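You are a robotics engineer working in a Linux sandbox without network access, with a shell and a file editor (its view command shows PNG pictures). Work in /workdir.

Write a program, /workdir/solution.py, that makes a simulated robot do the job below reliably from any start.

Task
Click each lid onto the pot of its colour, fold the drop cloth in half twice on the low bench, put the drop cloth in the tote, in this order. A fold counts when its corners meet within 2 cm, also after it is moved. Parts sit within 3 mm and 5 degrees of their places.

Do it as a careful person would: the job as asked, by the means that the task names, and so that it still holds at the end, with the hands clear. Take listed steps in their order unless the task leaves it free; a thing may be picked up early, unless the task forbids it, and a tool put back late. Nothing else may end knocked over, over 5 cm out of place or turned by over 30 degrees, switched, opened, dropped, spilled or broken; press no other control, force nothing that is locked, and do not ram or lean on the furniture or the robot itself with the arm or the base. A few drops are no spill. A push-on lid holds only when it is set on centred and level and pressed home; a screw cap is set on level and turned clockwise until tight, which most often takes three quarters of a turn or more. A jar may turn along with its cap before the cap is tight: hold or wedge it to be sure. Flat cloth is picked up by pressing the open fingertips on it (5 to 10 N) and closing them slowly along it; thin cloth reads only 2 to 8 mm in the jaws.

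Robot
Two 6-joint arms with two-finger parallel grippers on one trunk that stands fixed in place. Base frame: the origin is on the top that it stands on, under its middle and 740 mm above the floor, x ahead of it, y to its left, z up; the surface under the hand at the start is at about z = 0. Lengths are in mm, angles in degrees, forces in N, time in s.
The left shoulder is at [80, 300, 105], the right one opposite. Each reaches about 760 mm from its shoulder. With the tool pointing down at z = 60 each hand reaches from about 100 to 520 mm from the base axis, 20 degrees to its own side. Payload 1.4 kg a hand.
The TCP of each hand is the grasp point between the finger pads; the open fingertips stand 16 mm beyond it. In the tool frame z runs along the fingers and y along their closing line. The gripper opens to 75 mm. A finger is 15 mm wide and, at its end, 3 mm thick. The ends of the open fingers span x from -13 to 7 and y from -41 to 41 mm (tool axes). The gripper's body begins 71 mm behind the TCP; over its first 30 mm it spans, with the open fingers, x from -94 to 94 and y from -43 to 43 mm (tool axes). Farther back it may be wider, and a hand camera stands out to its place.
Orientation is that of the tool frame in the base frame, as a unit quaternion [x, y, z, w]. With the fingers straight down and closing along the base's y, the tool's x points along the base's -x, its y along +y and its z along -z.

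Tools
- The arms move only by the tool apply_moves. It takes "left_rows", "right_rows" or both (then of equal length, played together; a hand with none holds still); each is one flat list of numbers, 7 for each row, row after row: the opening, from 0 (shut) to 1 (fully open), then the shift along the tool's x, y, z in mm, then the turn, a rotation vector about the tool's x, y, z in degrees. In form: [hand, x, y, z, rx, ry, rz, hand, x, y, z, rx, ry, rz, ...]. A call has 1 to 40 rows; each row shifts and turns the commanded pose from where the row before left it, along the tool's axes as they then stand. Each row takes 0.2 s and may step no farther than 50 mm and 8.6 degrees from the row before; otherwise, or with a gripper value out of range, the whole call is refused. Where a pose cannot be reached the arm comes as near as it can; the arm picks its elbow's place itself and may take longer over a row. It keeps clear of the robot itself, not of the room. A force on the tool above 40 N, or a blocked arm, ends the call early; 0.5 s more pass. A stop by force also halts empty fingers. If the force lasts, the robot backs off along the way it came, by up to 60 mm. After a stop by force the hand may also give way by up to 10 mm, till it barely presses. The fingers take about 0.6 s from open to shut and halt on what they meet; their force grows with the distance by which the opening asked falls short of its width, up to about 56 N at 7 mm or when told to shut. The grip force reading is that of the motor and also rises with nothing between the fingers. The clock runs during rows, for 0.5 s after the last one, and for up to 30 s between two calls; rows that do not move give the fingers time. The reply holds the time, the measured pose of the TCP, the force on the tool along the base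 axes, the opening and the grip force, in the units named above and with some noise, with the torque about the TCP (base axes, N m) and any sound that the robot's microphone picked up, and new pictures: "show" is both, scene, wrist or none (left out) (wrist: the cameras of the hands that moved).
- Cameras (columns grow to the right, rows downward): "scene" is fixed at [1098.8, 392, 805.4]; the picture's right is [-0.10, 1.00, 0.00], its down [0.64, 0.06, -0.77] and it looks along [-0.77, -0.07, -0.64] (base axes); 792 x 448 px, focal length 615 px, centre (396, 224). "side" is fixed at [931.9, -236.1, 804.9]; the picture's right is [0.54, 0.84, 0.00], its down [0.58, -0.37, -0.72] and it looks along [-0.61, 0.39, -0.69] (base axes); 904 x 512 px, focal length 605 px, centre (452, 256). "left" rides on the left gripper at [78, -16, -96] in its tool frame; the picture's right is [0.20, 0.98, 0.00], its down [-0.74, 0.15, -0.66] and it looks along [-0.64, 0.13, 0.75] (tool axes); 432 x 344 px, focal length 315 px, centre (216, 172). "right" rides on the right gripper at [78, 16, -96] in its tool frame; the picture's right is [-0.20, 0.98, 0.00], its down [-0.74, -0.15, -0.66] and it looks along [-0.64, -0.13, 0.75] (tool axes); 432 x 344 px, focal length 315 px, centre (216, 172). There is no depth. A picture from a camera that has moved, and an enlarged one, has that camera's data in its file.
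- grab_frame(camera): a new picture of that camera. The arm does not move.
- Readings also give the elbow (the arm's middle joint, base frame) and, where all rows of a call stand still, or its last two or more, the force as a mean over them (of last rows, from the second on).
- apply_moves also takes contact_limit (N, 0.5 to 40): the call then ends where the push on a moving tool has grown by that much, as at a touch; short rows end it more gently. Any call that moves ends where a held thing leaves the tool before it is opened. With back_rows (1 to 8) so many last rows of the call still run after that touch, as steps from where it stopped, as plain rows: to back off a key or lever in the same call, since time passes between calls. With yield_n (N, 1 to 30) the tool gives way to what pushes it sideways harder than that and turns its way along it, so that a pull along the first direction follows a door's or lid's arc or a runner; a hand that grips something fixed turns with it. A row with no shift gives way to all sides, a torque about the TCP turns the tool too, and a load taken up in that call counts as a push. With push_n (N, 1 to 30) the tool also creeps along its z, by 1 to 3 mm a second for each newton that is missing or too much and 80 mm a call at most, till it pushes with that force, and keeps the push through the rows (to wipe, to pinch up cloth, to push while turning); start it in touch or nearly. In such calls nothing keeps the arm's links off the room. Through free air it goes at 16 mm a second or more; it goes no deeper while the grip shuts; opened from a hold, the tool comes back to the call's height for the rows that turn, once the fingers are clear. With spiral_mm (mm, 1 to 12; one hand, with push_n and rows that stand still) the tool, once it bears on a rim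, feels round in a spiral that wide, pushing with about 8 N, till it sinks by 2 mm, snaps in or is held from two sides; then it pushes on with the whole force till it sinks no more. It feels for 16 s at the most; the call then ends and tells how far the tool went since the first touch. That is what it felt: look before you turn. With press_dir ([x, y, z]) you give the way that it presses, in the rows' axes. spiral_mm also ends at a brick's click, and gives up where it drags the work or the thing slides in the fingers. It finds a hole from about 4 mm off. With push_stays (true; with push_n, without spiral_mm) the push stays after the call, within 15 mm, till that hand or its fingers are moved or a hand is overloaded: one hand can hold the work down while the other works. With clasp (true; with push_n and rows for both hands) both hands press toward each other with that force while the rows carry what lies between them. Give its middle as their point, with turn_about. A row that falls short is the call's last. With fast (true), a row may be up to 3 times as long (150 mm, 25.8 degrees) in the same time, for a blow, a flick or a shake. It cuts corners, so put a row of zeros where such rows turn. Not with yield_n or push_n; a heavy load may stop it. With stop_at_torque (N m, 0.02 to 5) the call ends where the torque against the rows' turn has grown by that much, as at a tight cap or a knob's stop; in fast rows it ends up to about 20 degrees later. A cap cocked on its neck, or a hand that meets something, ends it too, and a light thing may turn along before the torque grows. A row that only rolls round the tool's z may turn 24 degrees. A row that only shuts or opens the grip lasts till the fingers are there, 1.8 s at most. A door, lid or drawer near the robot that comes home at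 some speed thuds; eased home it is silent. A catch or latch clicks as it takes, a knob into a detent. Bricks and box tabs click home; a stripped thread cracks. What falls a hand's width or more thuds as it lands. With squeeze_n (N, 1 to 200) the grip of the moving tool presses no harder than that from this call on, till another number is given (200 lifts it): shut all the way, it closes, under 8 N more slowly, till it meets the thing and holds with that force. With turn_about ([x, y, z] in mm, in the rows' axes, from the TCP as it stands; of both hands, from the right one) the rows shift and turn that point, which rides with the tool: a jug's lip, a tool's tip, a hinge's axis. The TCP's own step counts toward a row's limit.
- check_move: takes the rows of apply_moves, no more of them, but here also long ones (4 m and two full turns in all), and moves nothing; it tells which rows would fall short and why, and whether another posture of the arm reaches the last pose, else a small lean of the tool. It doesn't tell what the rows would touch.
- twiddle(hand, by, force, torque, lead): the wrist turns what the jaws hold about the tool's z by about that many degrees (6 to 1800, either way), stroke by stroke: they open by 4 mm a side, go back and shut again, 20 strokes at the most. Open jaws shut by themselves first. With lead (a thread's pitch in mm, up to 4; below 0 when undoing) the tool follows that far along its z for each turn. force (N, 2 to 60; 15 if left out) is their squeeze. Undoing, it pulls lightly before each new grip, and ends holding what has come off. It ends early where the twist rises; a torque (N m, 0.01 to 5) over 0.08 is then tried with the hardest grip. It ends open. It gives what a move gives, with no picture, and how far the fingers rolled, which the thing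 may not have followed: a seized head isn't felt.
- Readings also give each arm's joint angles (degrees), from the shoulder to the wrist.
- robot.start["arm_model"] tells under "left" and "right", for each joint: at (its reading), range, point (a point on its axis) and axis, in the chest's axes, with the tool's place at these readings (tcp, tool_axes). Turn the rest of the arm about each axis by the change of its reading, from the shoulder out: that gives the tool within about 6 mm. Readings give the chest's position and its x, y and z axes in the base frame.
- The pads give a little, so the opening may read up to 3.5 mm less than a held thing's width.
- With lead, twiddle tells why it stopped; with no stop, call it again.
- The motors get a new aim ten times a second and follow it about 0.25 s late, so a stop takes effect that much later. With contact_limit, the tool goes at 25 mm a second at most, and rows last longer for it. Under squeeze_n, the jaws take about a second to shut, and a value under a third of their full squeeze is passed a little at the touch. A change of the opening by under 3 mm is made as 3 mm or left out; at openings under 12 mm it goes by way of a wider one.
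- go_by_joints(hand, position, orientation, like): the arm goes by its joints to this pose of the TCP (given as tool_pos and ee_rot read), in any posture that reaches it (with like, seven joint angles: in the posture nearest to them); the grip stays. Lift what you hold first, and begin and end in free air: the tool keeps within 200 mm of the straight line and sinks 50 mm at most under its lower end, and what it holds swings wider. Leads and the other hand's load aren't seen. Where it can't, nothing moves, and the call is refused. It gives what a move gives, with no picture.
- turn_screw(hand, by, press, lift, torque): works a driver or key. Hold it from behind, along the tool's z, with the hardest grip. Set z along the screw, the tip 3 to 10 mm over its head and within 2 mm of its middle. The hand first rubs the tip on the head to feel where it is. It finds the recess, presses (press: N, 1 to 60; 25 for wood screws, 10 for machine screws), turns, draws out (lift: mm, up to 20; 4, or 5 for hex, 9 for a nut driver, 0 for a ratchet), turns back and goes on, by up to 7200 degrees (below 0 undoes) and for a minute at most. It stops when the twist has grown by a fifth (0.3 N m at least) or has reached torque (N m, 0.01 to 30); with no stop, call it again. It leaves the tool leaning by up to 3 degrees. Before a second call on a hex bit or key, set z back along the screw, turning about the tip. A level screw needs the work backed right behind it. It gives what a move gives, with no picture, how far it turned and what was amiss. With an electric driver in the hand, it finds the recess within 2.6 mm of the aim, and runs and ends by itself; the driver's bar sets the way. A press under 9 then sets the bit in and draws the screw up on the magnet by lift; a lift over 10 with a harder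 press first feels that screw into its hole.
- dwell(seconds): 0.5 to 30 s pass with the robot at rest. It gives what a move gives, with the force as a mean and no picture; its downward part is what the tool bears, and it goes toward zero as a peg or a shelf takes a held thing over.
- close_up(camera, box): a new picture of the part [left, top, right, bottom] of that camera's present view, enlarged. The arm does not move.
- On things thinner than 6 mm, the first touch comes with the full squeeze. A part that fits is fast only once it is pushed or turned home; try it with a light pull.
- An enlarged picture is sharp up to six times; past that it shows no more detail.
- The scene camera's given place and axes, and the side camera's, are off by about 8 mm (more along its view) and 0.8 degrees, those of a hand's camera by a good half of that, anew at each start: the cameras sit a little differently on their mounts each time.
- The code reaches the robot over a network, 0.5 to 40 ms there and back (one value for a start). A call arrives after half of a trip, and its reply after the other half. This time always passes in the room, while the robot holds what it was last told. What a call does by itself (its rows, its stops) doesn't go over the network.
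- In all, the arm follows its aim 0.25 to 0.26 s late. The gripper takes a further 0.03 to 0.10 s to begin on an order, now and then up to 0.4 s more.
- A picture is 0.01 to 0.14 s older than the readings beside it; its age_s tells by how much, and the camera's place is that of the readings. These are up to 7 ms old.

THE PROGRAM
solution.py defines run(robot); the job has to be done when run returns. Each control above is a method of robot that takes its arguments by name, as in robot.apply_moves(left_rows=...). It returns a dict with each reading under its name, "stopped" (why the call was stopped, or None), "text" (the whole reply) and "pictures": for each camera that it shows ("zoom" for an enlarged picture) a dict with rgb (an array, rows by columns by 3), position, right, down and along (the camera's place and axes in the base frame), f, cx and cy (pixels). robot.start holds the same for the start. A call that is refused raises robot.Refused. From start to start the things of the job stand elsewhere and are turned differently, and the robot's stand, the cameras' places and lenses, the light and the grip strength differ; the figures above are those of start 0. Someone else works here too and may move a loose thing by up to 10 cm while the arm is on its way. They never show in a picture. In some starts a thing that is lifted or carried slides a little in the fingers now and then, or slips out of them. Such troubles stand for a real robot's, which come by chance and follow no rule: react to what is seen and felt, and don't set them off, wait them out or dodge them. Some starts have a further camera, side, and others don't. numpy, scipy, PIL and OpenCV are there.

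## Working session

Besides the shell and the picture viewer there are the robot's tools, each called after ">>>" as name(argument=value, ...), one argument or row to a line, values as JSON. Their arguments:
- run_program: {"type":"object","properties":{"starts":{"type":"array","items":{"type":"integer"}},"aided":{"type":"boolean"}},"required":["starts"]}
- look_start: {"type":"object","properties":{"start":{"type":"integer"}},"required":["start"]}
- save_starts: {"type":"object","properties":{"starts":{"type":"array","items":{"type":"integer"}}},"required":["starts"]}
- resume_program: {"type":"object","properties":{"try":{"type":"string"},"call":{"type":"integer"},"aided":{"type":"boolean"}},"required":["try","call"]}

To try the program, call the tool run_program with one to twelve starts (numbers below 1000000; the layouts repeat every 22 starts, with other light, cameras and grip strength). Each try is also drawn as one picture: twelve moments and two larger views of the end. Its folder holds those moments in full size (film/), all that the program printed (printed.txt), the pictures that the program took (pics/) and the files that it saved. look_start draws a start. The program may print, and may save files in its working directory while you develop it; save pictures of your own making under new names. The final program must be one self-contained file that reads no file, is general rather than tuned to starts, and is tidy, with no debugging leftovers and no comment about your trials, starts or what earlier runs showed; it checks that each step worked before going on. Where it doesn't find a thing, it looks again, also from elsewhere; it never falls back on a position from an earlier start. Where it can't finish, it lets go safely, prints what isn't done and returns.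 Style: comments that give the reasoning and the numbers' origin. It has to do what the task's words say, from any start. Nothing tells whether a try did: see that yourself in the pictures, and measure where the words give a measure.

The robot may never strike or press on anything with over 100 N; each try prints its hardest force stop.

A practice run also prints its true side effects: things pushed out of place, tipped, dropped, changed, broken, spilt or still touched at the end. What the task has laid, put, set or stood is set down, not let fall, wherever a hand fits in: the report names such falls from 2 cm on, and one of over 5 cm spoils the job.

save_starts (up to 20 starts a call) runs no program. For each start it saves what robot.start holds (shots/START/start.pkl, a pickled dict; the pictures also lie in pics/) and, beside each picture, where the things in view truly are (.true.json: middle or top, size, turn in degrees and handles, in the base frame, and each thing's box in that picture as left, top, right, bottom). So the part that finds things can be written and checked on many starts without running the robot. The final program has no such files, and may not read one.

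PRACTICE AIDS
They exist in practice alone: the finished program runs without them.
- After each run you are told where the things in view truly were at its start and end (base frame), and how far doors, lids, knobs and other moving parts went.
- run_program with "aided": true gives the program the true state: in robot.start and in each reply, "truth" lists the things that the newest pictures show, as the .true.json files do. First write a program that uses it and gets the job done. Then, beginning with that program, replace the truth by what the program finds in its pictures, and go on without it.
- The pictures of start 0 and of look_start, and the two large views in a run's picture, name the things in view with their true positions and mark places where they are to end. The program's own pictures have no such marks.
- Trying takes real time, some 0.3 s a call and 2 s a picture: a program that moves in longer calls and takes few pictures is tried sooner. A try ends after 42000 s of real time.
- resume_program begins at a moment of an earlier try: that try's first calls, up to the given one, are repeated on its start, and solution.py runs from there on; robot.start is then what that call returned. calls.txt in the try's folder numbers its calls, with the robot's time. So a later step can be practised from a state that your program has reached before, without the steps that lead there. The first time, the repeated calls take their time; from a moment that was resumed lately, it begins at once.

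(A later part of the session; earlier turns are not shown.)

View /workdir/view/a.png

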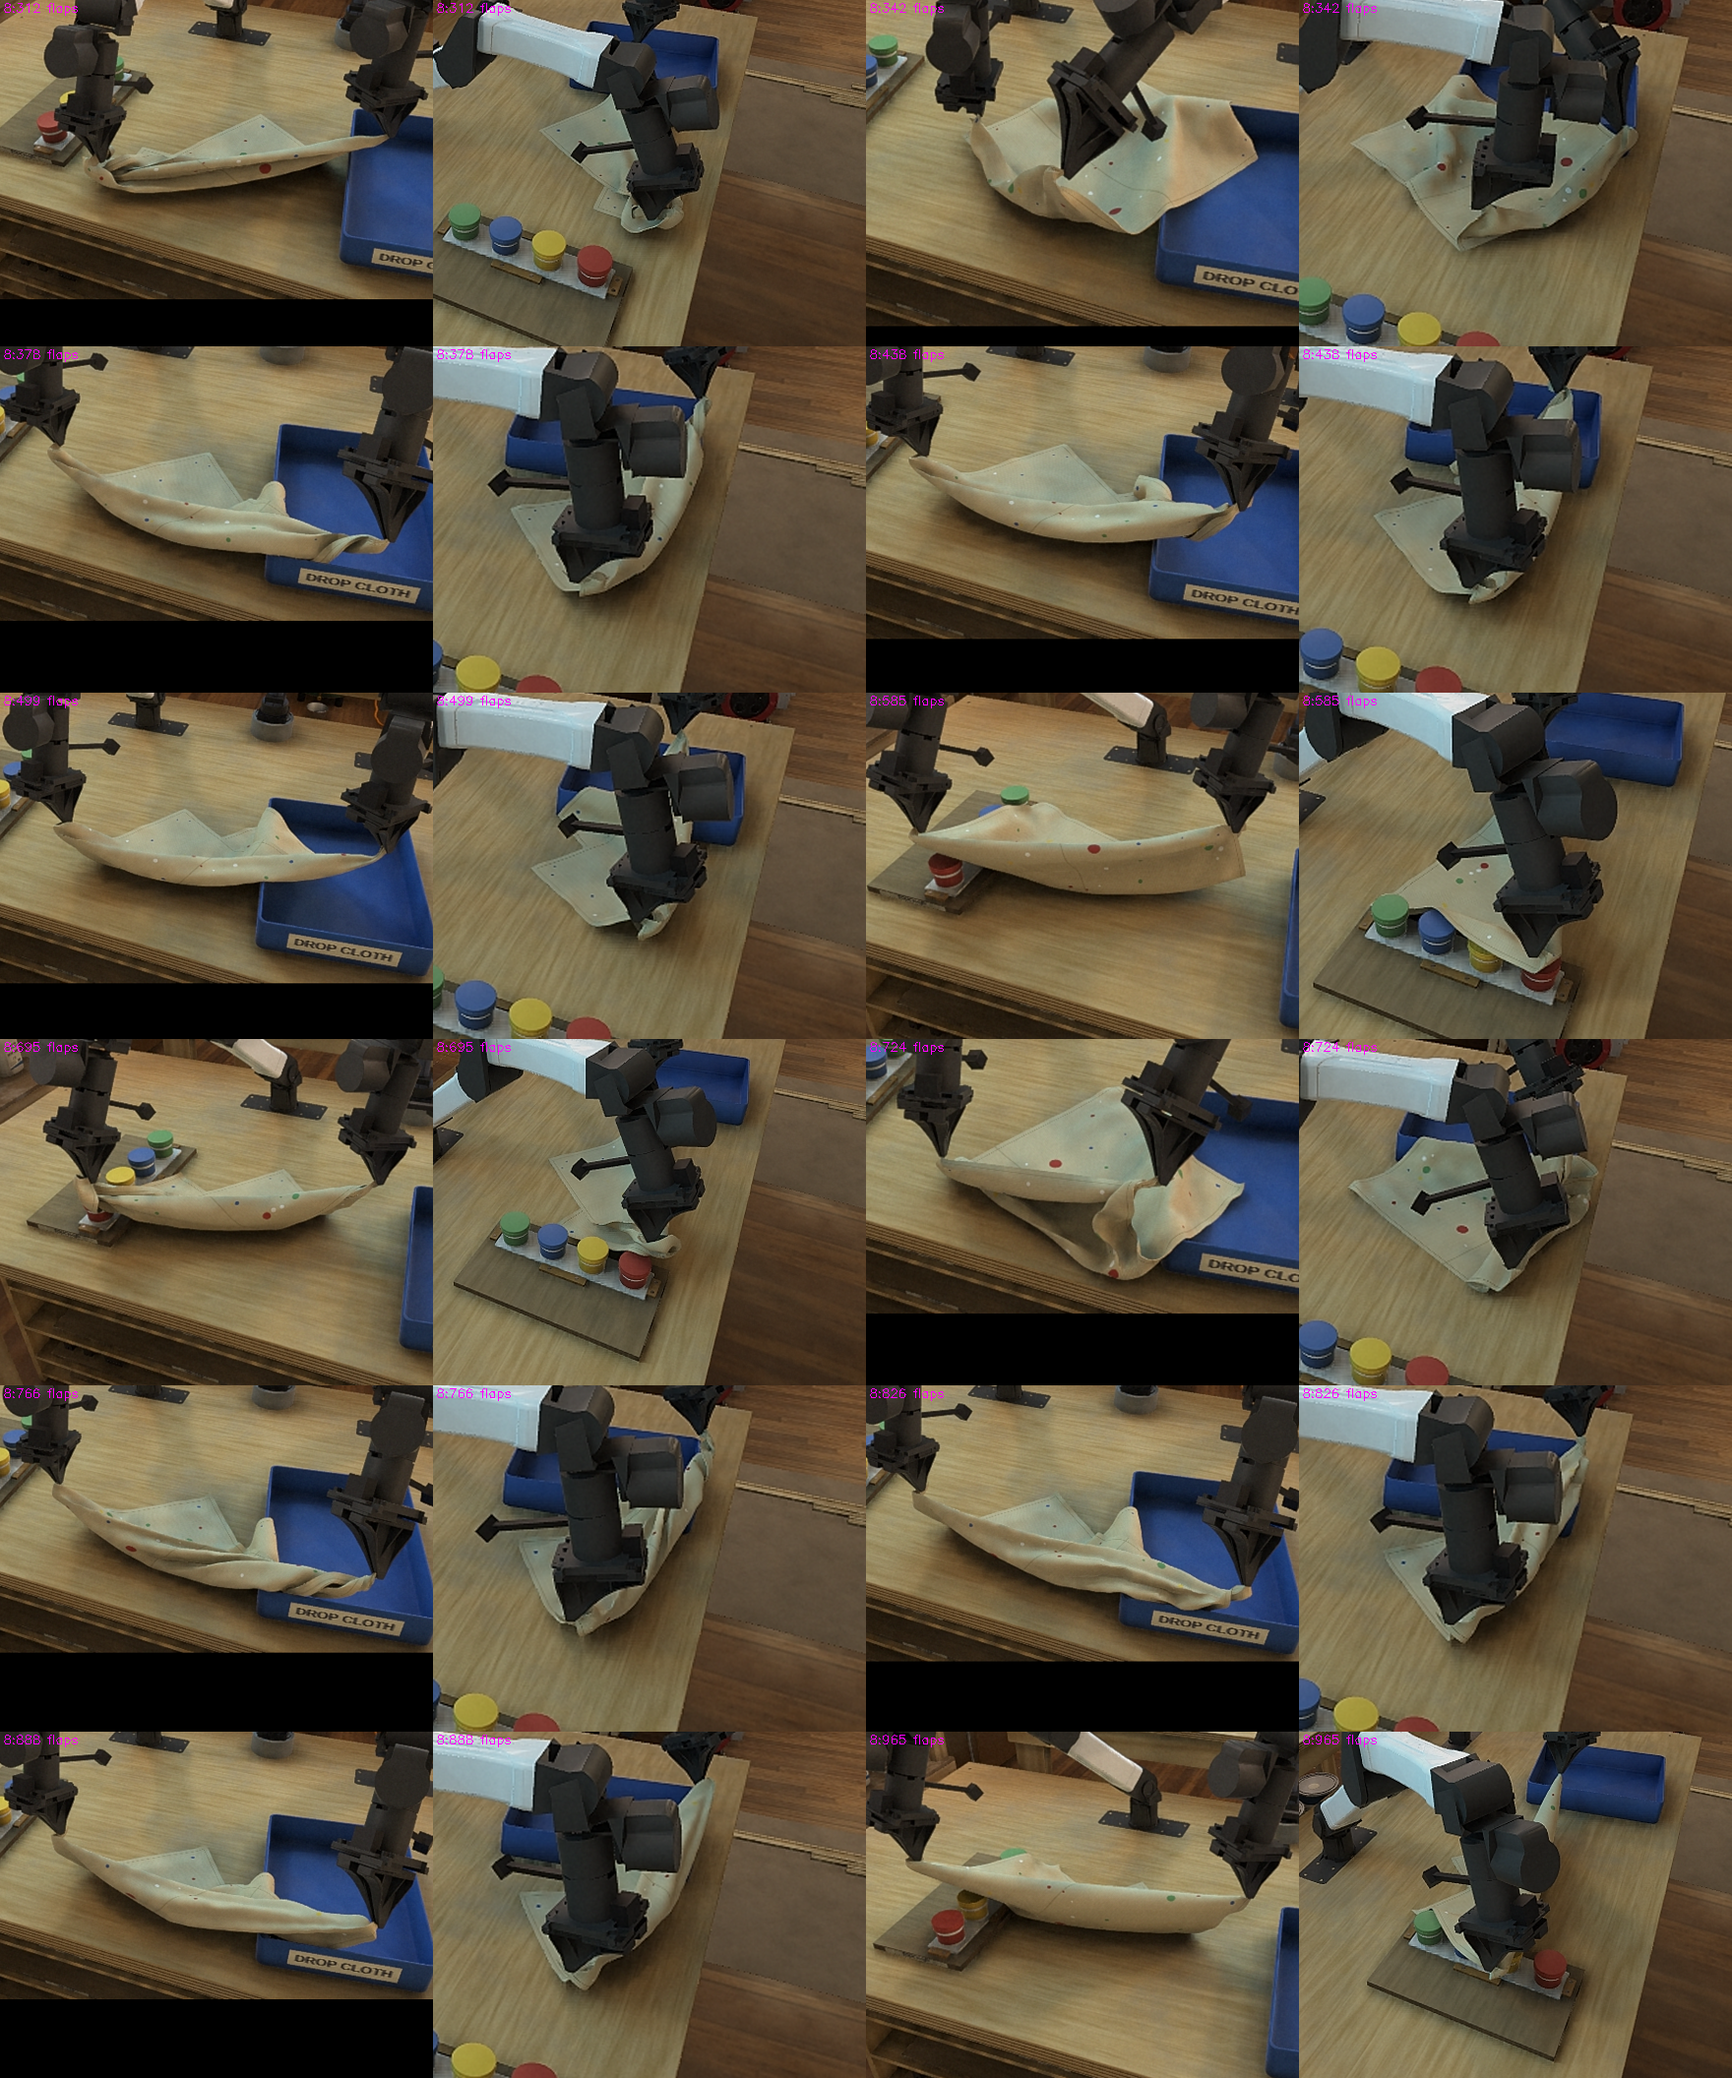

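```bash
cd /workdir; for s in 8 20; do echo == $s; grep -E "## flaps|corners|close|no approach|pinch|shut|TROUBLE|landed" runs/079_start$s/notes.txt | awk '/## flaps/{p=1} p{print} /TROUBLE|landed/{p=0}' | sed -E 's/sides.*//; s/Corner//g; s/ +/ /g; s/, /,/g' | cut -c1-250; done
```

```text
== 8
312: ## flaps t=465 [[482,121,127],[354,-125,1],[603,-313,58],[524,-296,2]] 
317: corners right [ 365.4 -112.6 0. ] [([ 339.4 -117.4] in 14 angle 93 straight 1.00 hems [4. 4.]),([ 449.2 -186.6] in 94 angle 110 straight 0.00 hems [0.3 4.5])]
320: close [([ 339.3 -116.6] in 15 angle 93 straight 1.00 hems [10.3 9.1])]
320: pinch right ([ 339.3 -116.6] in 15 angle 93 straight 1.00 hems [10.3 9.1]) yaw 14.21 lean 10.00
326: shut [-2.2 -0.3 -1.6] 2.20 55.00
326: landed [-51.4 0.6 1. ] True
342: ## flaps t=522 [[635,-28,142],[472,-211,59],[224,-57,1],[379,174,5]] 
347: corners right [250.8 -12.2 0. ] [([219.6 -59.3] in 19 angle 93 straight 1.00 hems [4.3 4.8]),([ 349.4 -135.1] in 91 angle 105 straight 0.68 hems [-3.6 4.2])]
350: close [([218.7 -60. ] in 18 angle 92 straight 1.00 hems [9.2 8. ])]
350: pinch right ([218.7 -60. ] in 18 angle 92 straight 1.00 hems [9.2 8. ]) yaw 18.55 lean 10.00
355: shut [-3.1 3.7 0. ] 2.40 55.30
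355: landed [-18.9 -57.3 1. ] True
378: ## flaps t=586 [[629,225,126],[510,91,36],[541,-271,84],[406,-59,1]] 
383: corners left [405. -28.3 0. ] [([403.5 -63.2] in -4 angle 97 straight 0.68 hems [4.3 2.3]),([492.4 20.8] in -80 angle 118 straight 0.07 hems [ 3.8 -0.1])]
386: close []
389: corners left [510. -98.3 0. ] []
392: corners left [430. 81.7 0. ] [([401.3 -61.2] in -10 angle 86 straight 0.94 hems [5.6 1.3])]
395: corners left [340. -78.3 0. ] [([402.1 -63.6] in -5 angle 93 straight 0.69 hems [4. 0.5]),([437. -35.4] in -95 angle 97 straight 0.00 hems [-0.3 0.2])]
398: corners left [490. 181.7 0. ] []
398: TROUBLE no corner of the cloth lies flat
438: ## flaps t=699 [[552,196,110],[438,39,20],[540,-289,78],[368,-120,1]] 
443: corners left [365.4 -72.6 0. ] [([ 366.6 -129.3] in 6 angle 99 straight 0.61 hems [3.9 0.6]),([446.2 36.3] in -22 angle 89 straight 0.89 hems [ 2.9 -3.3]),([446.4 -20.9] in -84 angle 89 straight 0.00 hems [ 3.1 -0. ])]
446: close [([ 359.5 -115.2] in -20 angle 74 straight 0.32 hems [-0.4 -0.1])]
449: corners left [ 480.9 -123.3 0. ] []
452: corners left [370.9 40.1 0. ] [([477.9 8.1] in -72 angle 133 straight 0.46 hems [1.8 0.1]),([399.6 -79.3] in -4 angle 106 straight 0.00 hems [0. 1.6])]
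455: corners left [ 310. -133.1 0. ] [([ 366.2 -129.4] in 7 angle 100 straight 0.54 hems [3.7 1.6])]
458: corners left [412.6 149. 0. ] []
458: TROUBLE no corner of the cloth lies flat
499: ## flaps t=813 [[501,254,108],[359,52,9],[555,-251,84],[370,-106,1]] 
504: corners left [346.5 -76.8 0. ] [([ 367.4 -113. ] in 11 angle 97 straight 0.79 hems [4.6 1.8]),([398.3 11.9] in 19 angle 135 straight 0.11 hems [ 4.4 -0.6])]
507: close []
510: corners left [ 469.1 -106.7 0. ] [([ 364.5 -112. ] in 10 angle 95 straight 0.93 hems [7. 5.3])]
513: corners left [332.4 35.1 0. ] [([ 371.4 -104.8] in 1 angle 116 straight 0.00 hems [-1.5 2.3])]
516: corners left [ 302.5 -146. 0. ] [([ 366.4 -112.2] in 10 angle 96 straight 0.93 hems [4.9 3.5])]
519: corners left [354.6 149.6 0. ] []
519: TROUBLE no corner of the cloth lies flat
585: ## flaps t=973 [[409,-69,32],[402,-20,104],[308,-420,13],[551,-481,98]] 
590: corners right [ 305.4 -272.6 0. ] [([ 311.1 -392.3] in 37 angle 91 straight 0.00 hems [-0.1 3.3])]
593: corners right [ 396.6 -185.4 0. ] []
596: corners right [ 349.1 -376.6 0. ] [([ 312.7 -393.9] in 38 angle 94 straight 0.00 hems [-0.1 3.2])]
599: corners right [ 232.7 -234.6 0. ] [([ 323.7 -319.2] in 30 angle 94 straight 0.00 hems [-0.1 1.8])]
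602: corners right [ 425.6 -464.6 0. ] []
602: TROUBLE no corner of the cloth lies flat
695: ## flaps t=1173 [[575,-437,94],[401,-384,15],[426,18,117],[308,-208,4]] 
700: corners right [ 325.4 -232.6 0. ] [([ 294.6 -196.4] in 2 angle 90 straight 1.00 hems [3.5 3.8])]
703: close [([ 295.4 -197. ] in 2 angle 89 straight 1.00 hems [10. 7.4]),([ 302.8 -185.3] in -15 angle 99 straight 0.32 hems [-0.2 -0.3])]
703: pinch right ([ 295.4 -197. ] in 2 angle 89 straight 1.00 hems [10. 7.4]) yaw 1.76 lean 10.00
708: shut [-2.6 1.8 -1.8] 2.50 20.60
708: landed [-48.4 40.3 1. ] True
724: ## flaps t=1233 [[308,-57,1],[489,171,19],[602,86,102],[605,-222,59]] 
729: corners right [ 326.5 -119.7 0. ] [([305.4 -56.6] in 10 angle 85 straight 0.89 hems [1. 0.1])]
732: close [([308.8 -62.7] in 16 angle 95 straight 0.79 hems [8.8 2.9])]
732: pinch right ([308.8 -62.7] in 16 angle 95 straight 0.79 hems [8.8 2.9]) yaw 10.20 lean 10.00
739: shut [0.4 6.4 0.3] 2.40 55.00
739: landed [-61.1 47.6 1. ] True
766: ## flaps t=1309 [[536,-280,86],[416,-44,13],[618,248,113],[505,84,46]] 
771: corners left [405. -28.3 0. ] [([412.9 -52.3] in -10 angle 98 straight 0.89 hems [ 5. -2.6]),([423.2 -37.7] in -38 angle 114 straight 0.14 hems [-1.7 -1.5])]
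774: close [([407.7 -49.9] in -16 angle 86 straight 0.36 hems [ 8.6 -1.5])]
777: corners left [510. -98.3 0. ] [([ 547.2 -185.7] in -130 angle 139 straight 0.11 hems [-0.3 -0.4])]
780: corners left [430. 81.7 0. ] []
783: corners left [340. -78.3 0. ] [([429.6 -35.7] in -76 angle 93 straight 0.07 hems [-1.7 -1.1]),([413.4 -56.9] in -5 angle 106 straight 0.89 hems [ 3.9 -2.4])]
786: corners left [490. 181.7 0. ] []
786: TROUBLE no corner of the cloth lies flat
826: ## flaps t=1421 [[535,-270,80],[402,-77,12],[615,249,117],[457,75,36]] 
831: corners left [405. -28.3 0. ] [([400. -82.6] in -5 angle 87 straight 0.89 hems [ 5.4 -2.9]),([468.7 -5.9] in -85 angle 111 straight 0.11 hems [ 1.8 -0.5]),([490.6 51.1] in -46 angle 107 straight 0.60 hems [-2. -8.8]),([448.1 -21.6] in -11 angle 
834: close []
837: corners left [510. -98.3 0. ] []
840: corners left [430. 81.7 0. ] []
843: corners left [340. -78.3 0. ] [([400. -82.6] in -6 angle 87 straight 0.86 hems [ 5. -2.5]),([400.2 -83.4] in -5 angle 88 straight 0.96 hems [ 5.3 -2.6]),([474.3 -5. ] in -94 angle 104 straight 0.16 hems [4.2 0.3])]
846: corners left [490. 181.7 0. ] []
846: TROUBLE no corner of the cloth lies flat
888: ## flaps t=1531 [[539,-271,82],[424,-50,9],[611,250,116],[520,81,19]] 
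893: corners left [405. -28.3 0. ] [([416.9 -56.5] in -13 angle 92 straight 0.89 hems [4.9 2.2])]
896: close [([413.3 -54.1] in -13 angle 93 straight 0.96 hems [9.4 4.5])]
896: pinch left ([413.3 -54.1] in -13 angle 93 straight 0.96 hems [9.4 4.5]) yaw -12.94 lean 25.00
902: shut [-1.7 -3.3 -5.2] 1.10 55.10
902: landed [-16.7 -25.9 1. ] True
965: ## flaps t=1687 [[286,-219,3],[432,19,129],[291,-394,8],[492,-539,107]] 
970: corners right [ 285. -188.3 0. ] [([ 268.1 -207.1] in 5 angle 94 straight 1.00 hems [4.9 4.4]),([ 302.6 -343.3] in 24 angle 82 straight 0.00 hems [-0.1 3.9]),([ 330.5 -262.1] in 74 angle 126 straight 0.14 hems [0. 2.5])]
973: close [([ 268.4 -206.5] in 6 angle 95 straight 1.00 hems [9.8 8.8])]
973: pinch right ([ 268.4 -206.5] in 6 angle 95 straight 1.00 hems [9.8 8.8]) yaw 5.31 lean 10.00
980: shut [-1.8 -2.2 -1.4] 2.70 9.30
980: landed [-41.6 -18.2 1. ] True
== 20
359: ## flaps t=633 [[384,173,107],[322,-56,1],[613,-277,74],[499,-268,1]] 
364: corners right [ 346.5 -118. 0. ] [([311.5 -48. ] in 16 angle 92 straight 1.00 hems [3.7 0. ]),([ 487.1 -163.4] in 72 angle 108 straight 0.00 hems [-0.6 -3.4])]
367: close [([311.4 -47.8] in 16 angle 91 straight 1.00 hems [10.2 8.9])]
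367: pinch right ([311.4 -47.8] in 16 angle 91 straight 1.00 hems [10.2 8.9]) yaw 15.95 lean 20.00
372: shut [-2.7 1.4 -0.5] 1.10 56.40
372: landed [-33.9 77.9 1. ] True
386: ## flaps t=684 [[547,171,105],[629,-100,50],[337,-115,1],[449,34,1]] 
391: corners right [ 428.3 -222. 0. ] [([ 347.8 -114.8] in 54 angle 102 straight 0.00 hems [ 6. -0.1])]
394: corners right [ 484.3 -108.8 0. ] []
397: corners right [ 505. -304.7 0. ] []
400: corners right [ 347.1 -211.2 0. ] []
403: corners right [ 607. -361.3 0. ] []
403: TROUBLE no corner of the cloth lies flat
474: ## flaps t=832 [[404,-10,128],[305,-247,1],[555,-487,112],[463,-251,65]] 
479: corners right [ 305.4 -253.8 0. ] [([ 285.9 -220.2] in -8 angle 115 straight 0.71 hems [-0.9 5.2])]
482: corners right [ 396.6 -166.6 0. ] []
485: corners right [ 349.1 -357.8 0. ] []
488: corners right [ 232.7 -215.8 0. ] [([ 287.2 -219.2] in -9 angle 117 straight 0.71 hems [0.3 2.5])]
491: corners right [ 425.6 -445.9 0. ] []
491: TROUBLE no corner of the cloth lies flat
532: ## flaps t=941 [[425,24,131],[576,-204,13],[580,-467,95],[387,-395,10]] 
537: corners right [ 325.4 -213.8 0. ] [([ 387.4 -312.6] in -61 angle 76 straight 0.00 hems [ 1.3 -0.1])]
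540: corners right [ 416.6 -126.6 0. ] [([ 531.7 -179.4] in 48 angle 82 straight 0.00 hems [ 0.2 -1. ]),([ 392.6 -285.8] in 26 angle 102 straight 0.00 hems [-0.1 5.4])]
543: corners right [ 369.1 -317.8 0. ] [([ 388.2 -389.4] in 42 angle 109 straight 0.89 hems [3.5 1.5]),([ 403.3 -245.3] in -50 angle 103 straight 0.00 hems [ 3.6 -0.1])]
546: corners right [ 252.7 -175.8 0. ] []
549: corners right [ 445.6 -405.9 0. ] []
552: close [([ 381.8 -382.3] in 34 angle 107 straight 1.00 hems [6.1 6.2])]
552: pinch right ([ 381.8 -382.3] in 34 angle 107 straight 1.00 hems [6.1 6.2]) yaw 41.93 lean 5.00
557: shut [ 0.4 -4.2 -1. ] 1.50 56.50
557: landed [ 1.3 -175.8 1. ] False
575: ## flaps t=1020 [[388,66,203],[387,-82,13],[549,-374,4],[613,-278,58]] 
580: corners right [306.5 -98. 0. ] [([315.2 -79.6] in -10 angle 124 straight 0.29 hems [-0.4 -1.3]),([347.1 -35.7] in -18 angle 131 straight 0.18 hems [-0.5 -2.4])]
583: corners right [381.2 3.7 0. ] []
586: corners right [ 367.6 -192.8 0. ] [([315.4 -77.4] in -14 angle 128 straight 0.61 hems [-1.4 -2.2]),([ 430.4 -281.4] in 74 angle 118 straight 0.07 hems [0. 4.1])]
589: corners right [228.3 -73.3 0. ] [([ 318.7 -116.1] in -30 angle 77 straight 0.00 hems [ 1.3 -0.3]),([314.7 -79.3] in -8 angle 114 straight 0.35 hems [-3.6 -1.3])]
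592: corners right [ 458.2 -266.3 0. ] [([ 379.3 -222.5] in -5 angle 89 straight 0.82 hems [ 7.3 -0.1]),([ 542.2 -363.5] in 107 angle 73 straight 0.85 hems [-1.1 -0.4]),([ 497.1 -330.2] in 12 angle 99 straight 0.39 hems [-0.4 -2.2]),([ 520.8 -185.8] 
595: close []
595: TROUBLE no corner of the cloth lies flat
639: ## flaps t=1140 [[421,1,133],[547,-258,7],[488,-546,101],[322,-402,1]] 
644: corners right [ 285. -209.5 0. ] [([ 316. -369.2] in 14 angle 94 straight 0.00 hems [-0.2 3.7]),([ 354.1 -299.9] in -67 angle 103 straight 0.00 hems [ 3.7 -0.1])]
647: corners right [ 390. -139.5 0. ] []
650: corners right [ 310. -319.5 0. ] [([ 310.6 -382.7] in 15 angle 92 straight 0.64 hems [4.6 4.1])]
653: corners right [ 220. -159.5 0. ] []
656: corners right [ 370. -419.5 0. ] [([ 311.2 -383.9] in 16 angle 89 straight 1.00 hems [5.7 6.6])]
659: close [([ 310. -385.2] in 17 angle 87 straight 1.00 hems [ 8.5 10. ])]
659: pinch right ([ 310. -385.2] in 17 angle 87 straight 1.00 hems [ 8.5 10. ]) yaw 14.55 lean 15.00
664: shut [ 0.4 -0.6 -1.7] 2.20 56.00
664: landed [ -0. -175.7 1. ] False
682: ## flaps t=1216 [[393,-12,208],[376,-148,1],[550,-470,65],[623,-359,49]] 
687: corners right [ 306.5 -178. 0. ] [([ 372.1 -216. ] in 40 angle 145 straight 0.46 hems [ 4.2 -1.2]),([ 363. -106.5] in -42 angle 116 straight 0.82 hems [-1.8 -3.3]),([ 401.2 -101. ] in -28 angle 149 straight 0.82 hems [-2.7 -2.2])]
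690: corners right [381.2 -76.3 0. ] [([ 363.5 -104.7] in -45 angle 126 straight 0.82 hems [-0. -3.8])]
693: corners right [ 367.6 -272.8 0. ] [([ 494.6 -368.9] in 19 angle 113 straight 0.21 hems [ 0.7 -3.9]),([ 491.3 -328.6] in 16 angle 131 straight 0.68 hems [-1.6 -4.6]),([ 481.7 -273.5] in 113 angle 91 straight 0.57 hems [-6.1 4.3]),([ 372.2 -215.6]
696: corners right [ 228.3 -153.3 0. ] [([ 361.6 -104.5] in -43 angle 114 straight 0.75 hems [-0.6 -4.1])]
699: corners right [ 458.2 -346.3 0. ] [([ 494.7 -367.3] in 10 angle 124 straight 0.43 hems [ 4.9 -3.4]),([ 411.2 -240.5] in 26 angle 110 straight 0.00 hems [ 6.2 -0.9]),([ 491.8 -329.2] in 17 angle 144 straight 0.57 hems [-4.1 -1.3])]
699: TROUBLE no corner of the cloth lies flat
780: ## flaps t=1391 [[592,-293,50],[502,-276,18],[395,139,121],[313,-140,4]] 
785: corners right [ 346.5 -138. 0. ] [([ 315.5 -138.5] in 24 angle 100 straight 1.00 hems [4.7 2.9])]
788: close [([ 314.6 -137.7] in 24 angle 100 straight 1.00 hems [10.2 8.1])]
788: pinch right ([ 314.6 -137.7] in 24 angle 100 straight 1.00 hems [10.2 8.1]) yaw 23.69 lean 10.00
793: shut [-2.2 -0.5 -1.6] 2.20 55.30
793: landed [-54.9 11.2 1. ] True
809: ## flaps t=1447 [[411,-212,5],[326,126,18],[534,200,128],[625,-94,55]] 
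814: corners right [ 428.3 -202. 0. ] [([ 416.6 -210.5] in 65 angle 88 straight 0.89 hems [4.3 2. ])]
817: close [([ 412.9 -208.4] in 63 angle 90 straight 0.96 hems [9.8 7.1])]
817: pinch right ([ 412.9 -208.4] in 63 angle 90 straight 0.96 hems [9.8 7.1]) yaw 64.51 lean 10.00
822: shut [-2.6 -2.7 -2.3] 2.60 55.80
822: landed [-41.6 2.2 1. ] True
844: ## flaps t=1513 [[479,-207,69],[393,33,14],[610,265,123],[494,151,67]] 
849: corners left [385.4 54.9 0. ] [([399.3 37.8] in -11 angle 83 straight 0.36 hems [-0.5 4.9])]
852: corners left [476.6 -32.3 0. ] []
855: corners left [429.1 158.9 0. ] [([506.2 134.7] in -45 angle 96 straight 0.64 hems [-0.2 -1.2]),([440.3 65.1] in -98 angle 102 straight 0.00 hems [ 4.8 -0.2]),([531.7 103.6] in -117 angle 93 straight 0.00 hems [ 3.2 -0. ]),([497.7 94.7] in -67 an
858: corners left [312.7 16.9 0. ] [([411.7 49. ] in -70 angle 78 straight 0.00 hems [-1.4 -0.5])]
861: corners left [505.6 246.9 0. ] [([526.2 106.1] in -109 angle 108 straight 0.00 hems [ 3. -0.]),([499.5 100. ] in -71 angle 160 straight 0.50 hems [5.2 1.3])]
861: TROUBLE no corner of the cloth lies flat
903: ## flaps t=1620 [[538,-195,62],[420,43,16],[611,267,117],[456,139,20]] 
908: corners left [405. 50.5 0. ] [([467.4 135.2] in -33 angle 87 straight 1.00 hems [-0.6 4.7]),([482.8 100.7] in 57 angle 104 straight 0.64 hems [ 0. -0.1]),([421.7 17.8] in -20 angle 87 straight 0.29 hems [ 5.2 -0.2])]
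911: close []
914: corners left [510. -19.5 0. ] [([422.7 19.1] in -18 angle 92 straight 0.21 hems [ 7.4 -0.1]),([466. 137.7] in -20 angle 78 straight 0.46 hems [-1.3 5.3])]
917: corners left [430. 160.5 0. ] [([466.1 137.5] in -39 angle 82 straight 0.86 hems [-2. 2.4]),([471.4 101.6] in 49 angle 97 straight 0.82 hems [-0. -1.8])]
920: corners left [340. 0.5 0. ] [([425.5 50.2] in -17 angle 86 straight 0.50 hems [0.1 4.5]),([427. 34.6] in -54 angle 80 straight 0.14 hems [-2.1 -0.1])]
923: corners left [490. 260.5 0. ] []
923: TROUBLE no corner of the cloth lies flat
964: ## flaps t=1728 [[547,-194,50],[435,-95,3],[472,182,117],[460,130,94]] 
969: corners left [326.5 22. 0. ] [([415.4 128.9] in -45 angle 89 straight 0.71 hems [-1.2 -0.4]),([426.2 111.6] in -87 angle 80 straight 0.61 hems [-0.8 -1.1]),([322.5 -29.3] in 2 angle 117 straight 1.00 hems [-0. 2.1]),([431. -11.7] in -10 angle 77
972: corners left [449.1 -7.9 0. ] [([ 568.4 -115.2] in 137 angle 99 straight 0.11 hems [-0.5 -3.5]),([416.9 124.7] in -80 angle 53 straight 0.54 hems [-0.7 -0.8]),([473.9 57.7] in -21 angle 106 straight 0.18 hems [-1.1 -0.7]),([482.6 119. ] in 125 a
975: corners left [312.4 133.9 0. ] [([414.7 127.4] in -45 angle 80 straight 0.82 hems [-0.1 -3.8])]
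978: corners left [282.5 -47.2 0. ] [([321.9 -30.5] in 2 angle 116 straight 1.00 hems [-0. 0.9])]
981: corners left [334.6 248.4 0. ] []
981: TROUBLE no corner of the cloth lies flat
```

```bash
cd /workdir/dev; python3 ks.py 079_start8 ':(383|386|392|443|446|504|507|510|771|774|831|834) .*H' 4 432
```

```text
12
```

View /workdir/view/a.png

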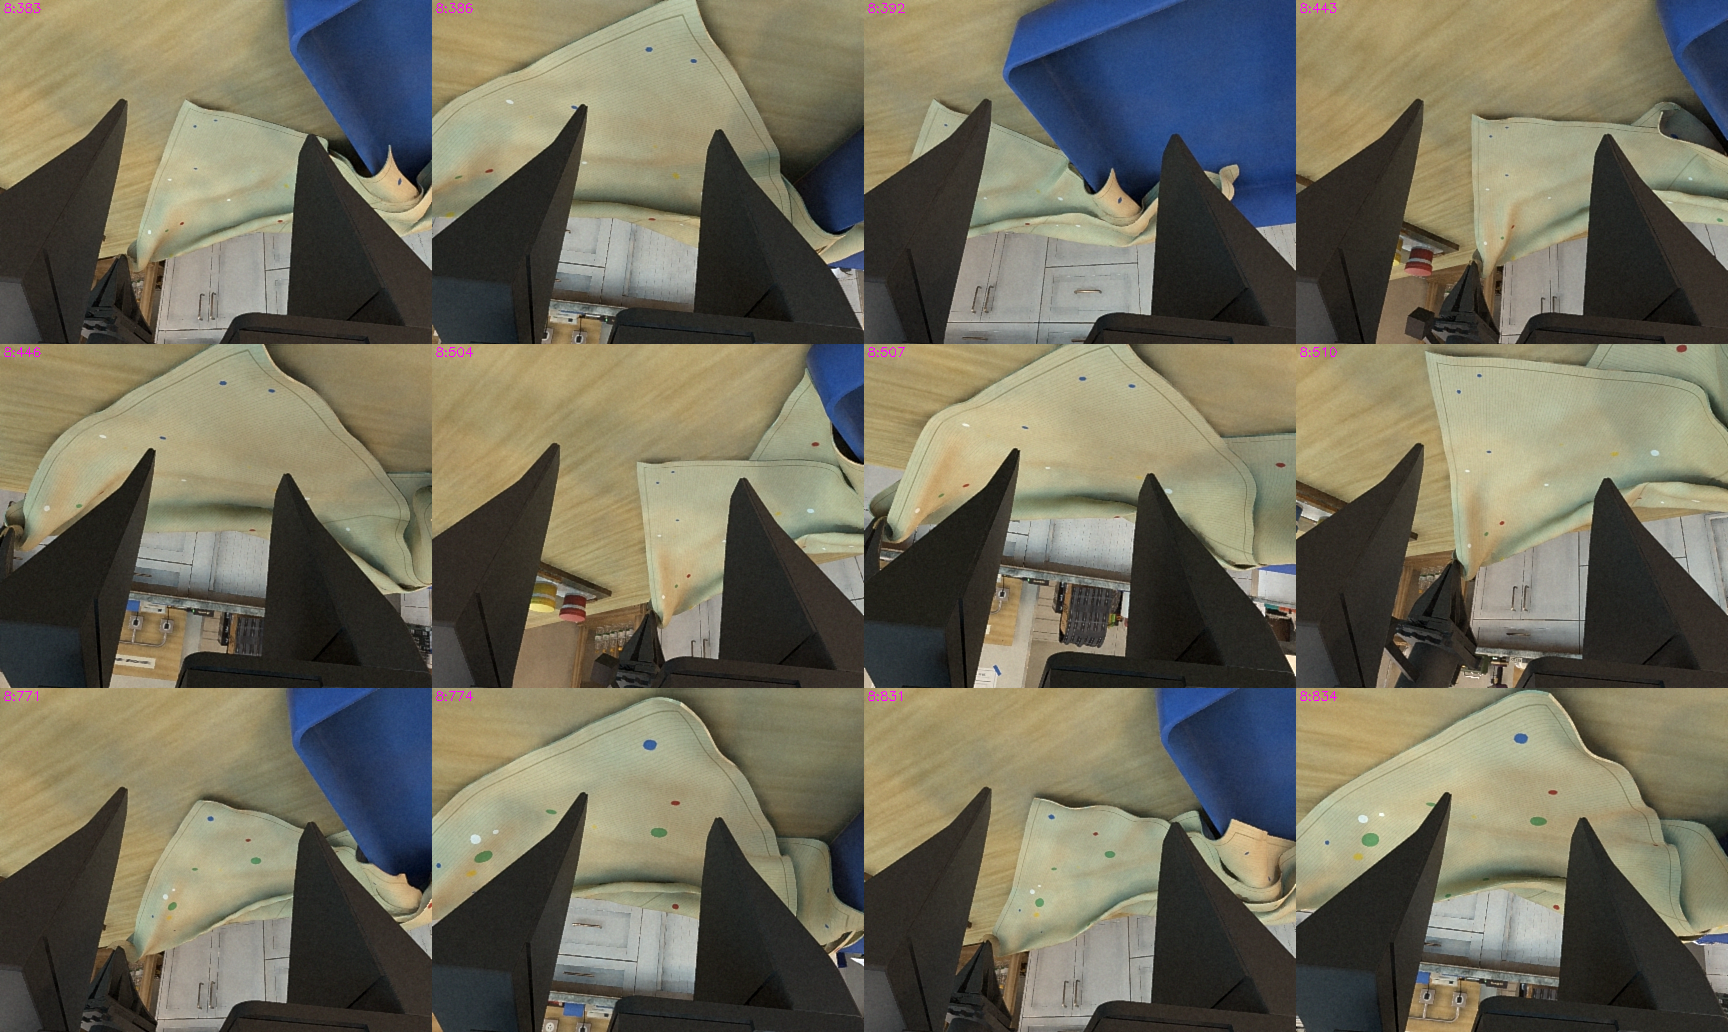

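```bash
cd /workdir/dev; python3 ks.py 079_start17 ':(351|509|512|518|528|531|537|547|556|566|575) .*H' 5 340
```

```text
6
```

View /workdir/view/a.png

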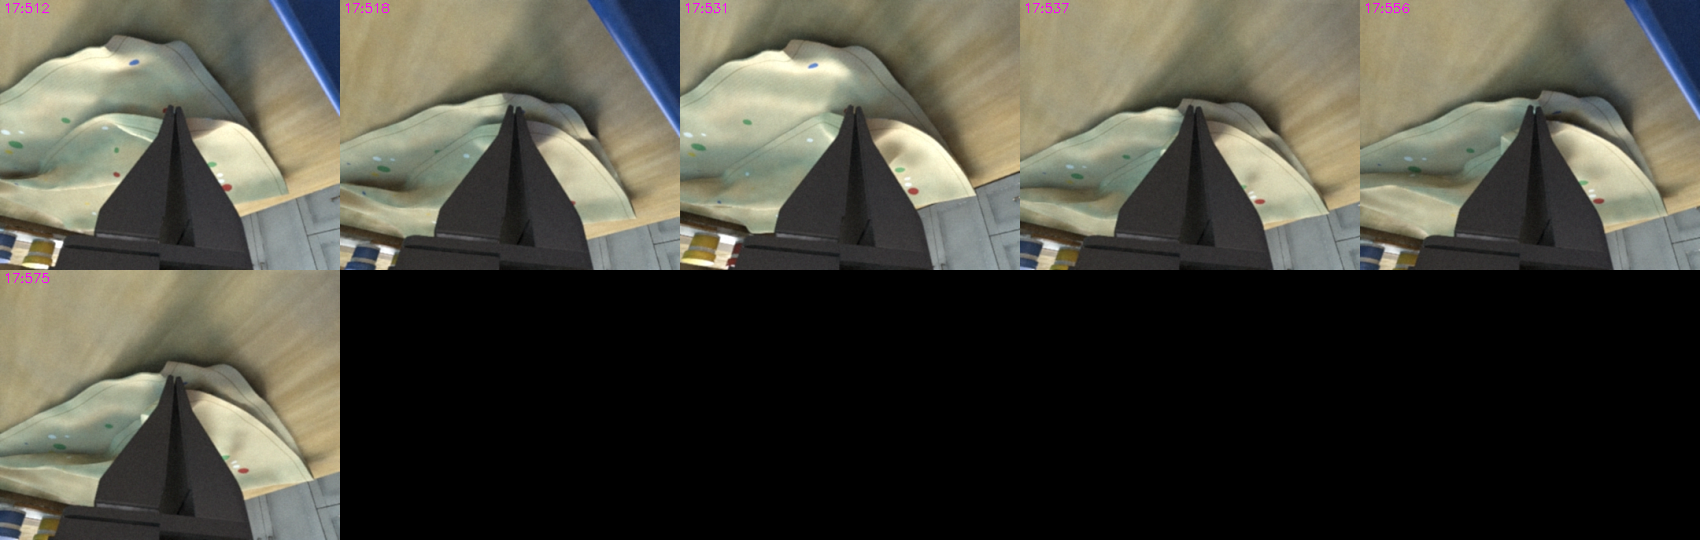

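```bash
cd /workdir/dev; cat cam.py | grep -n "def sheet" -A12; grep -n "class Shot" -A62 ../src/c_sight.py; ls -la ../runs/*/kept.pkl | awk '{print $5/1e6,$9}' | sed 's/..\/runs\///; s/\/kept.pkl//' | awk '$1>8{printf "%s(%d) ",$2,$1}'; df -h /workdir | tail -1
```

```text
26:def sheet(ims,cols,path,w=None):
27-    H=max(i.shape[0] for i in ims);W=max(i.shape[1] for i in ims)
28-    out=np.zeros((H*((len(ims)+cols-1)//cols),W*cols,3),np.uint8)
29-    for k,i in enumerate(ims):
30-        if i.ndim==2: i=np.dstack([i]*3)
31-        out[k//cols*H:k//cols*H+i.shape[0],k%cols*W:k%cols*W+i.shape[1]]=i
32-    if w and out.shape[1]>w: out=cv2.resize(out,None,fx=w/out.shape[1],fy=w/out.shape[1],interpolation=cv2.INTER_AREA)
33-    cv2.imwrite(path,out[:,:,::-1])
44:class Shot(View):
45-    """A view that knows where the arms hide things."""
46-
47-    def __init__(self, picture):
48-        super().__init__(picture)
49-        self.hidden = np.zeros(self.rgb.shape[:2], np.uint8)
50-
51-    @cached_property
52-    def scores(self):
53-        return colour_scores(self.rgb)
54-
55-    @cached_property
56-    def tints(self):
57-        return {colour: tint + 0.04 * self.scores[colour]
58-                for colour, tint in colour_tints(self.rgb).items()}
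59-
60-    def hide(self, centres, radii, parts):
61-        depth = (centres - self.place) @ self.axes[2]
62-        rim = RING[::4] @ self.axes
63-        for part in parts:
64-            part = part[depth[part] > 15]
65-            if len(part):
66-                pixels = self.pixel(centres[part, None] + radii[part, None, None] * rim)
67-                pixels = np.clip(pixels, -9000, 9000).reshape(-1, 2).astype(np.int32)
68-                cv2.fillConvexPoly(self.hidden, cv2.convexHull(pixels), 1)
69-
70-    def sees(self, points):
71-        return self.shows(points) & (self.sample(self.hidden, points) == 0)
72-
73-
74-class FixedShot(Shot):
75-    def __init__(self, picture, errors, arms):
76-        super().__init__(picture)
77-        self.errors = errors
78-        self.update()
79-        for arm in arms:
80-            centres, radii = arm.bulk(arm.q)
81-            self.hide(centres, radii + 12, ARM_PARTS)
82-
83-    def update(self):
84-        (place, axes), error = self.told, self.errors.value
85-        self.place = place + error[:3] @ axes
86-        self.axes = axes @ from_rotvec(error[3:] @ axes).T
87-        self.twists = {self.errors: np.hstack([shifts(axes), turns(axes, self.place)])}
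88-
89-
90-class HandShot(Shot):
91-    # What the joints are off in one picture, beyond the arm's error model.
92-    PLAY = np.array([0.15, 0.06, 0.06, 0.08, 0.08, 0.08]) * DEG
93-
94-    def __init__(self, picture, arm, other):
95-        super().__init__(picture)
96-        self.arm, self.reading, self.slack = arm, arm.reading.copy(), arm.slack
97-        self.opening = arm.opening
98-        self.play = Unknown(self.PLAY)
99-        place, tool = arm.forward(arm.reading)
100-        self.mount = (self.told[0] + arm.drift - place) @ tool, self.told[1] @ tool
101-        self.update()
102-        centres, radii = arm.bulk(arm.q, arm.opening)
103-        self.hide(centres, radii + arm.blur, ARM_PARTS[-2:])
104-        centres, radii = other.bulk(other.q)
105-        self.hide(centres, radii + 12, ARM_PARTS)
106-
036_start0(14) 036_start1(12) 036_start17(13) 036_start19(14) 036_start26(14) 036_start5(12) 038_start0(31) 038_start1(32) 038_start15(31) 038_start17(29) 038_start19(24) 038_start26(25) 038_start33(36) 038_start5(12) 039_start0(104) 039_start1(56) 039_start15(43) 039_start17(72) 039_start19(64) 039_start26(82) 039_start33(74) 039_start5(76) 040_start0(20) 040_start15(25) 040_start17(23) 040_start19(20) 040_start26(24) 040_start33(24) 040_start5(22) 041_start0(41) 041_start1(19) 041_start15(35) 041_start17(73) 041_start19(42) 041_start26(50) 041_start33(48) 041_start5(60) 042_start0(130) 042_start1(112) 042_start13(118) 042_start14(140) 042_start15(148) 042_start17(73) 042_start19(128) 042_start2(111) 042_start26(117) 042_start33(151) 042_start5(107) 042_start9(143) 043_start0(26) 043_start1(26) 043_start13(25) 043_start14(25) 043_start15(24) 043_start19(24) 043_start2(25) 043_start26(24) 043_start5(25) 043_start9(25) 044_start0(112) 044_start1(140) 044_start13(129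) 044_start19(178) 044_start2(151) 044_start4(191) 044_start6(132) 044_start7(131) 045_start4(21) 046_start4(41) 047_start4(51) 048_start4(33) 049_start4(16) 050_start4(15) 052_start4(24) 053_start4(14) 055_start4(14) 056_start4(17) 057_start4(19) 058_start4(17) 059_start4(22) 060_start4(20) 061_start4(71) 062_start4(17) 063_start4(19) 064_start4(21) 066_start4(21) 067_start4(19) 068_start4(21) 069_start4(18) 070_start4(23) 071_start4(17) 072_start4(31) 073_start4(29) 074_start4(12) 075_start4(26) 079_start0(196) 079_start16(246) 079_start17(228) 079_start2(212) 079_start20(195) 079_start8(229) /dev/vda        252G   15G   67G  18% /
```

```bash
cd /workdir/dev; cat > cd.py <<'E'
"""cd.py RUN...: hand shots in which a true corner lies low and in view; grouped by event"""
from kept import *
from lib import *
ev=[]
for pat in sys.argv[1:]:
  for f in sorted(glob.glob('/workdir/runs/'+pat+'*/kept.pkl')):
    run=f.split('/')[-2]
    cur={}
    for s in shots(run+'/../'+run) if 0 else shots(run.replace('_start','_start')):
        if s.name.split(':')[0]!=run.replace('_start','/'): continue
        if not s.hand or s.corners is None: continue
        for j,c in enumerate(s.corners):
            c=np.array(c,float)
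            if c[2]>25: cur.pop(j,None);continue
            ring=c+25*RING[::6]
            if s.sees(ring).mean()<0.75 or norm(c-s.place)>480: continue
            if j not in cur or norm(cur[j]['c']-c)>12:
                cur[j]=dict(c=c,j=j,shots=[]);ev.append(cur[j])
            cur[j]['shots'].append(s)
    print(run,len(ev),flush=True)
for e in ev:
    e['shots']=sorted(e['shots'],key=lambda s:norm(e['c']-s.place))[:3]
pickle.dump(ev,open('cd.pkl','wb'))
E
python3 cd.py 079_start16 079_start17 079_start8 079_start20 079_start2; ls -la cd.pkl
cat > cv.py <<'E'
from kept import *
from lib import *
ev=pickle.load(open('cd.pkl','rb'))
a,b=int(sys.argv[1]),int(sys.argv[2])
ims=[]
for n,e in list(enumerate(ev))[a:b]:
    s=e['shots'][0]
    ch=Chart(s,at_height(e['c'],0),110,lambda p:100+0*p[...,0],1.0)
    lib.note=lambda *a:None
    cs=ch.corners(e['c'],35,0,np.pi)
    im=np.dstack([s.sample(s.rgb[...,k].astype(np.float32),square_round(at_height(e['c'],0),70,140/168,1.0)).reshape(169,169) for k in range(3)]).astype(np.uint8).copy()
    st='-' if not cs else 'FLAT' if cs[0].flat else 'lik' if cs[0].likely else 'no'
    label(im,'%d %s c%d'%(n,s.name[4:],e['j']));cv2.putText(im,'%s z%d d%d'%(st,e['c'][2],norm(e['c']-s.place)),(3,163),0,.42,(0,120,0) if st=='FLAT' else (255,0,0),1)
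    ims.append(im)
sheet(ims,10,'/workdir/view/a.png');print(len(ev))
E
python3 cv.py 0 100
```

```text
079_start16 42
079_start17 91
079_start8 141
079_start20 187
079_start2 236
079_start20 282
-rw-r--r-- 1 agent agent 249953618 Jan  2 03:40 cd.pklTraceback (most recent call last):
  File "/workdir/dev/cv.py", line 11, in <module>
    im=np.dstack([s.sample(s.rgb[...,k].astype(np.float32),square_round(at_height(e['c'],0),70,140/168,1.0)).reshape(169,169) for k in range(3)]).astype(np.uint8).copy()
                  ~~~~~~~~~~~~~~~~~~~~~~~~~~~~~~~~~~~~~~~~~~~~~~~~~~~~~~~~~~~~~~~~~~~~~~~~~~~~~~~~~~~~~~~~~~~~~~~~~~^^^^^^^^^
ValueError: cannot reshape array of size 28900 into shape (169,169)
```

View /workdir/view/a.png

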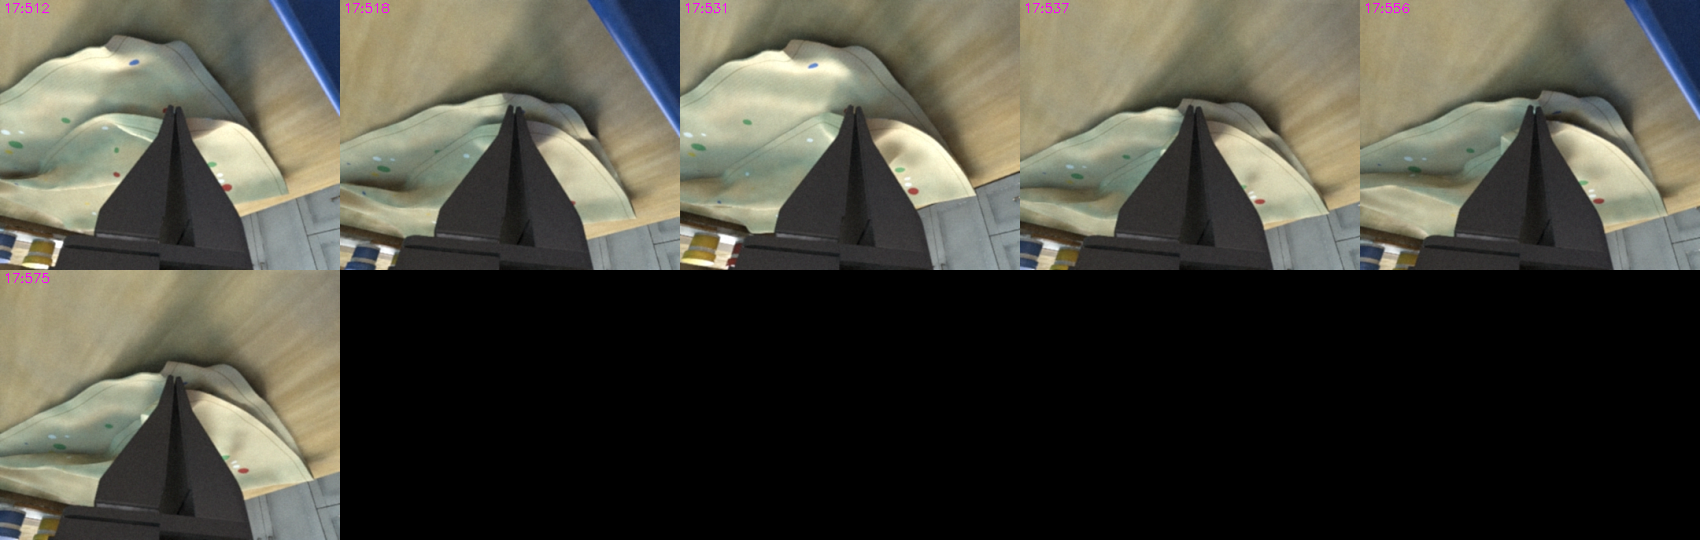

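```bash
cd /workdir/dev; sed -i 's/reshape(169,169)/reshape(170,170)/' cv.py; python3 cv.py 0 100
```

```text
282
```

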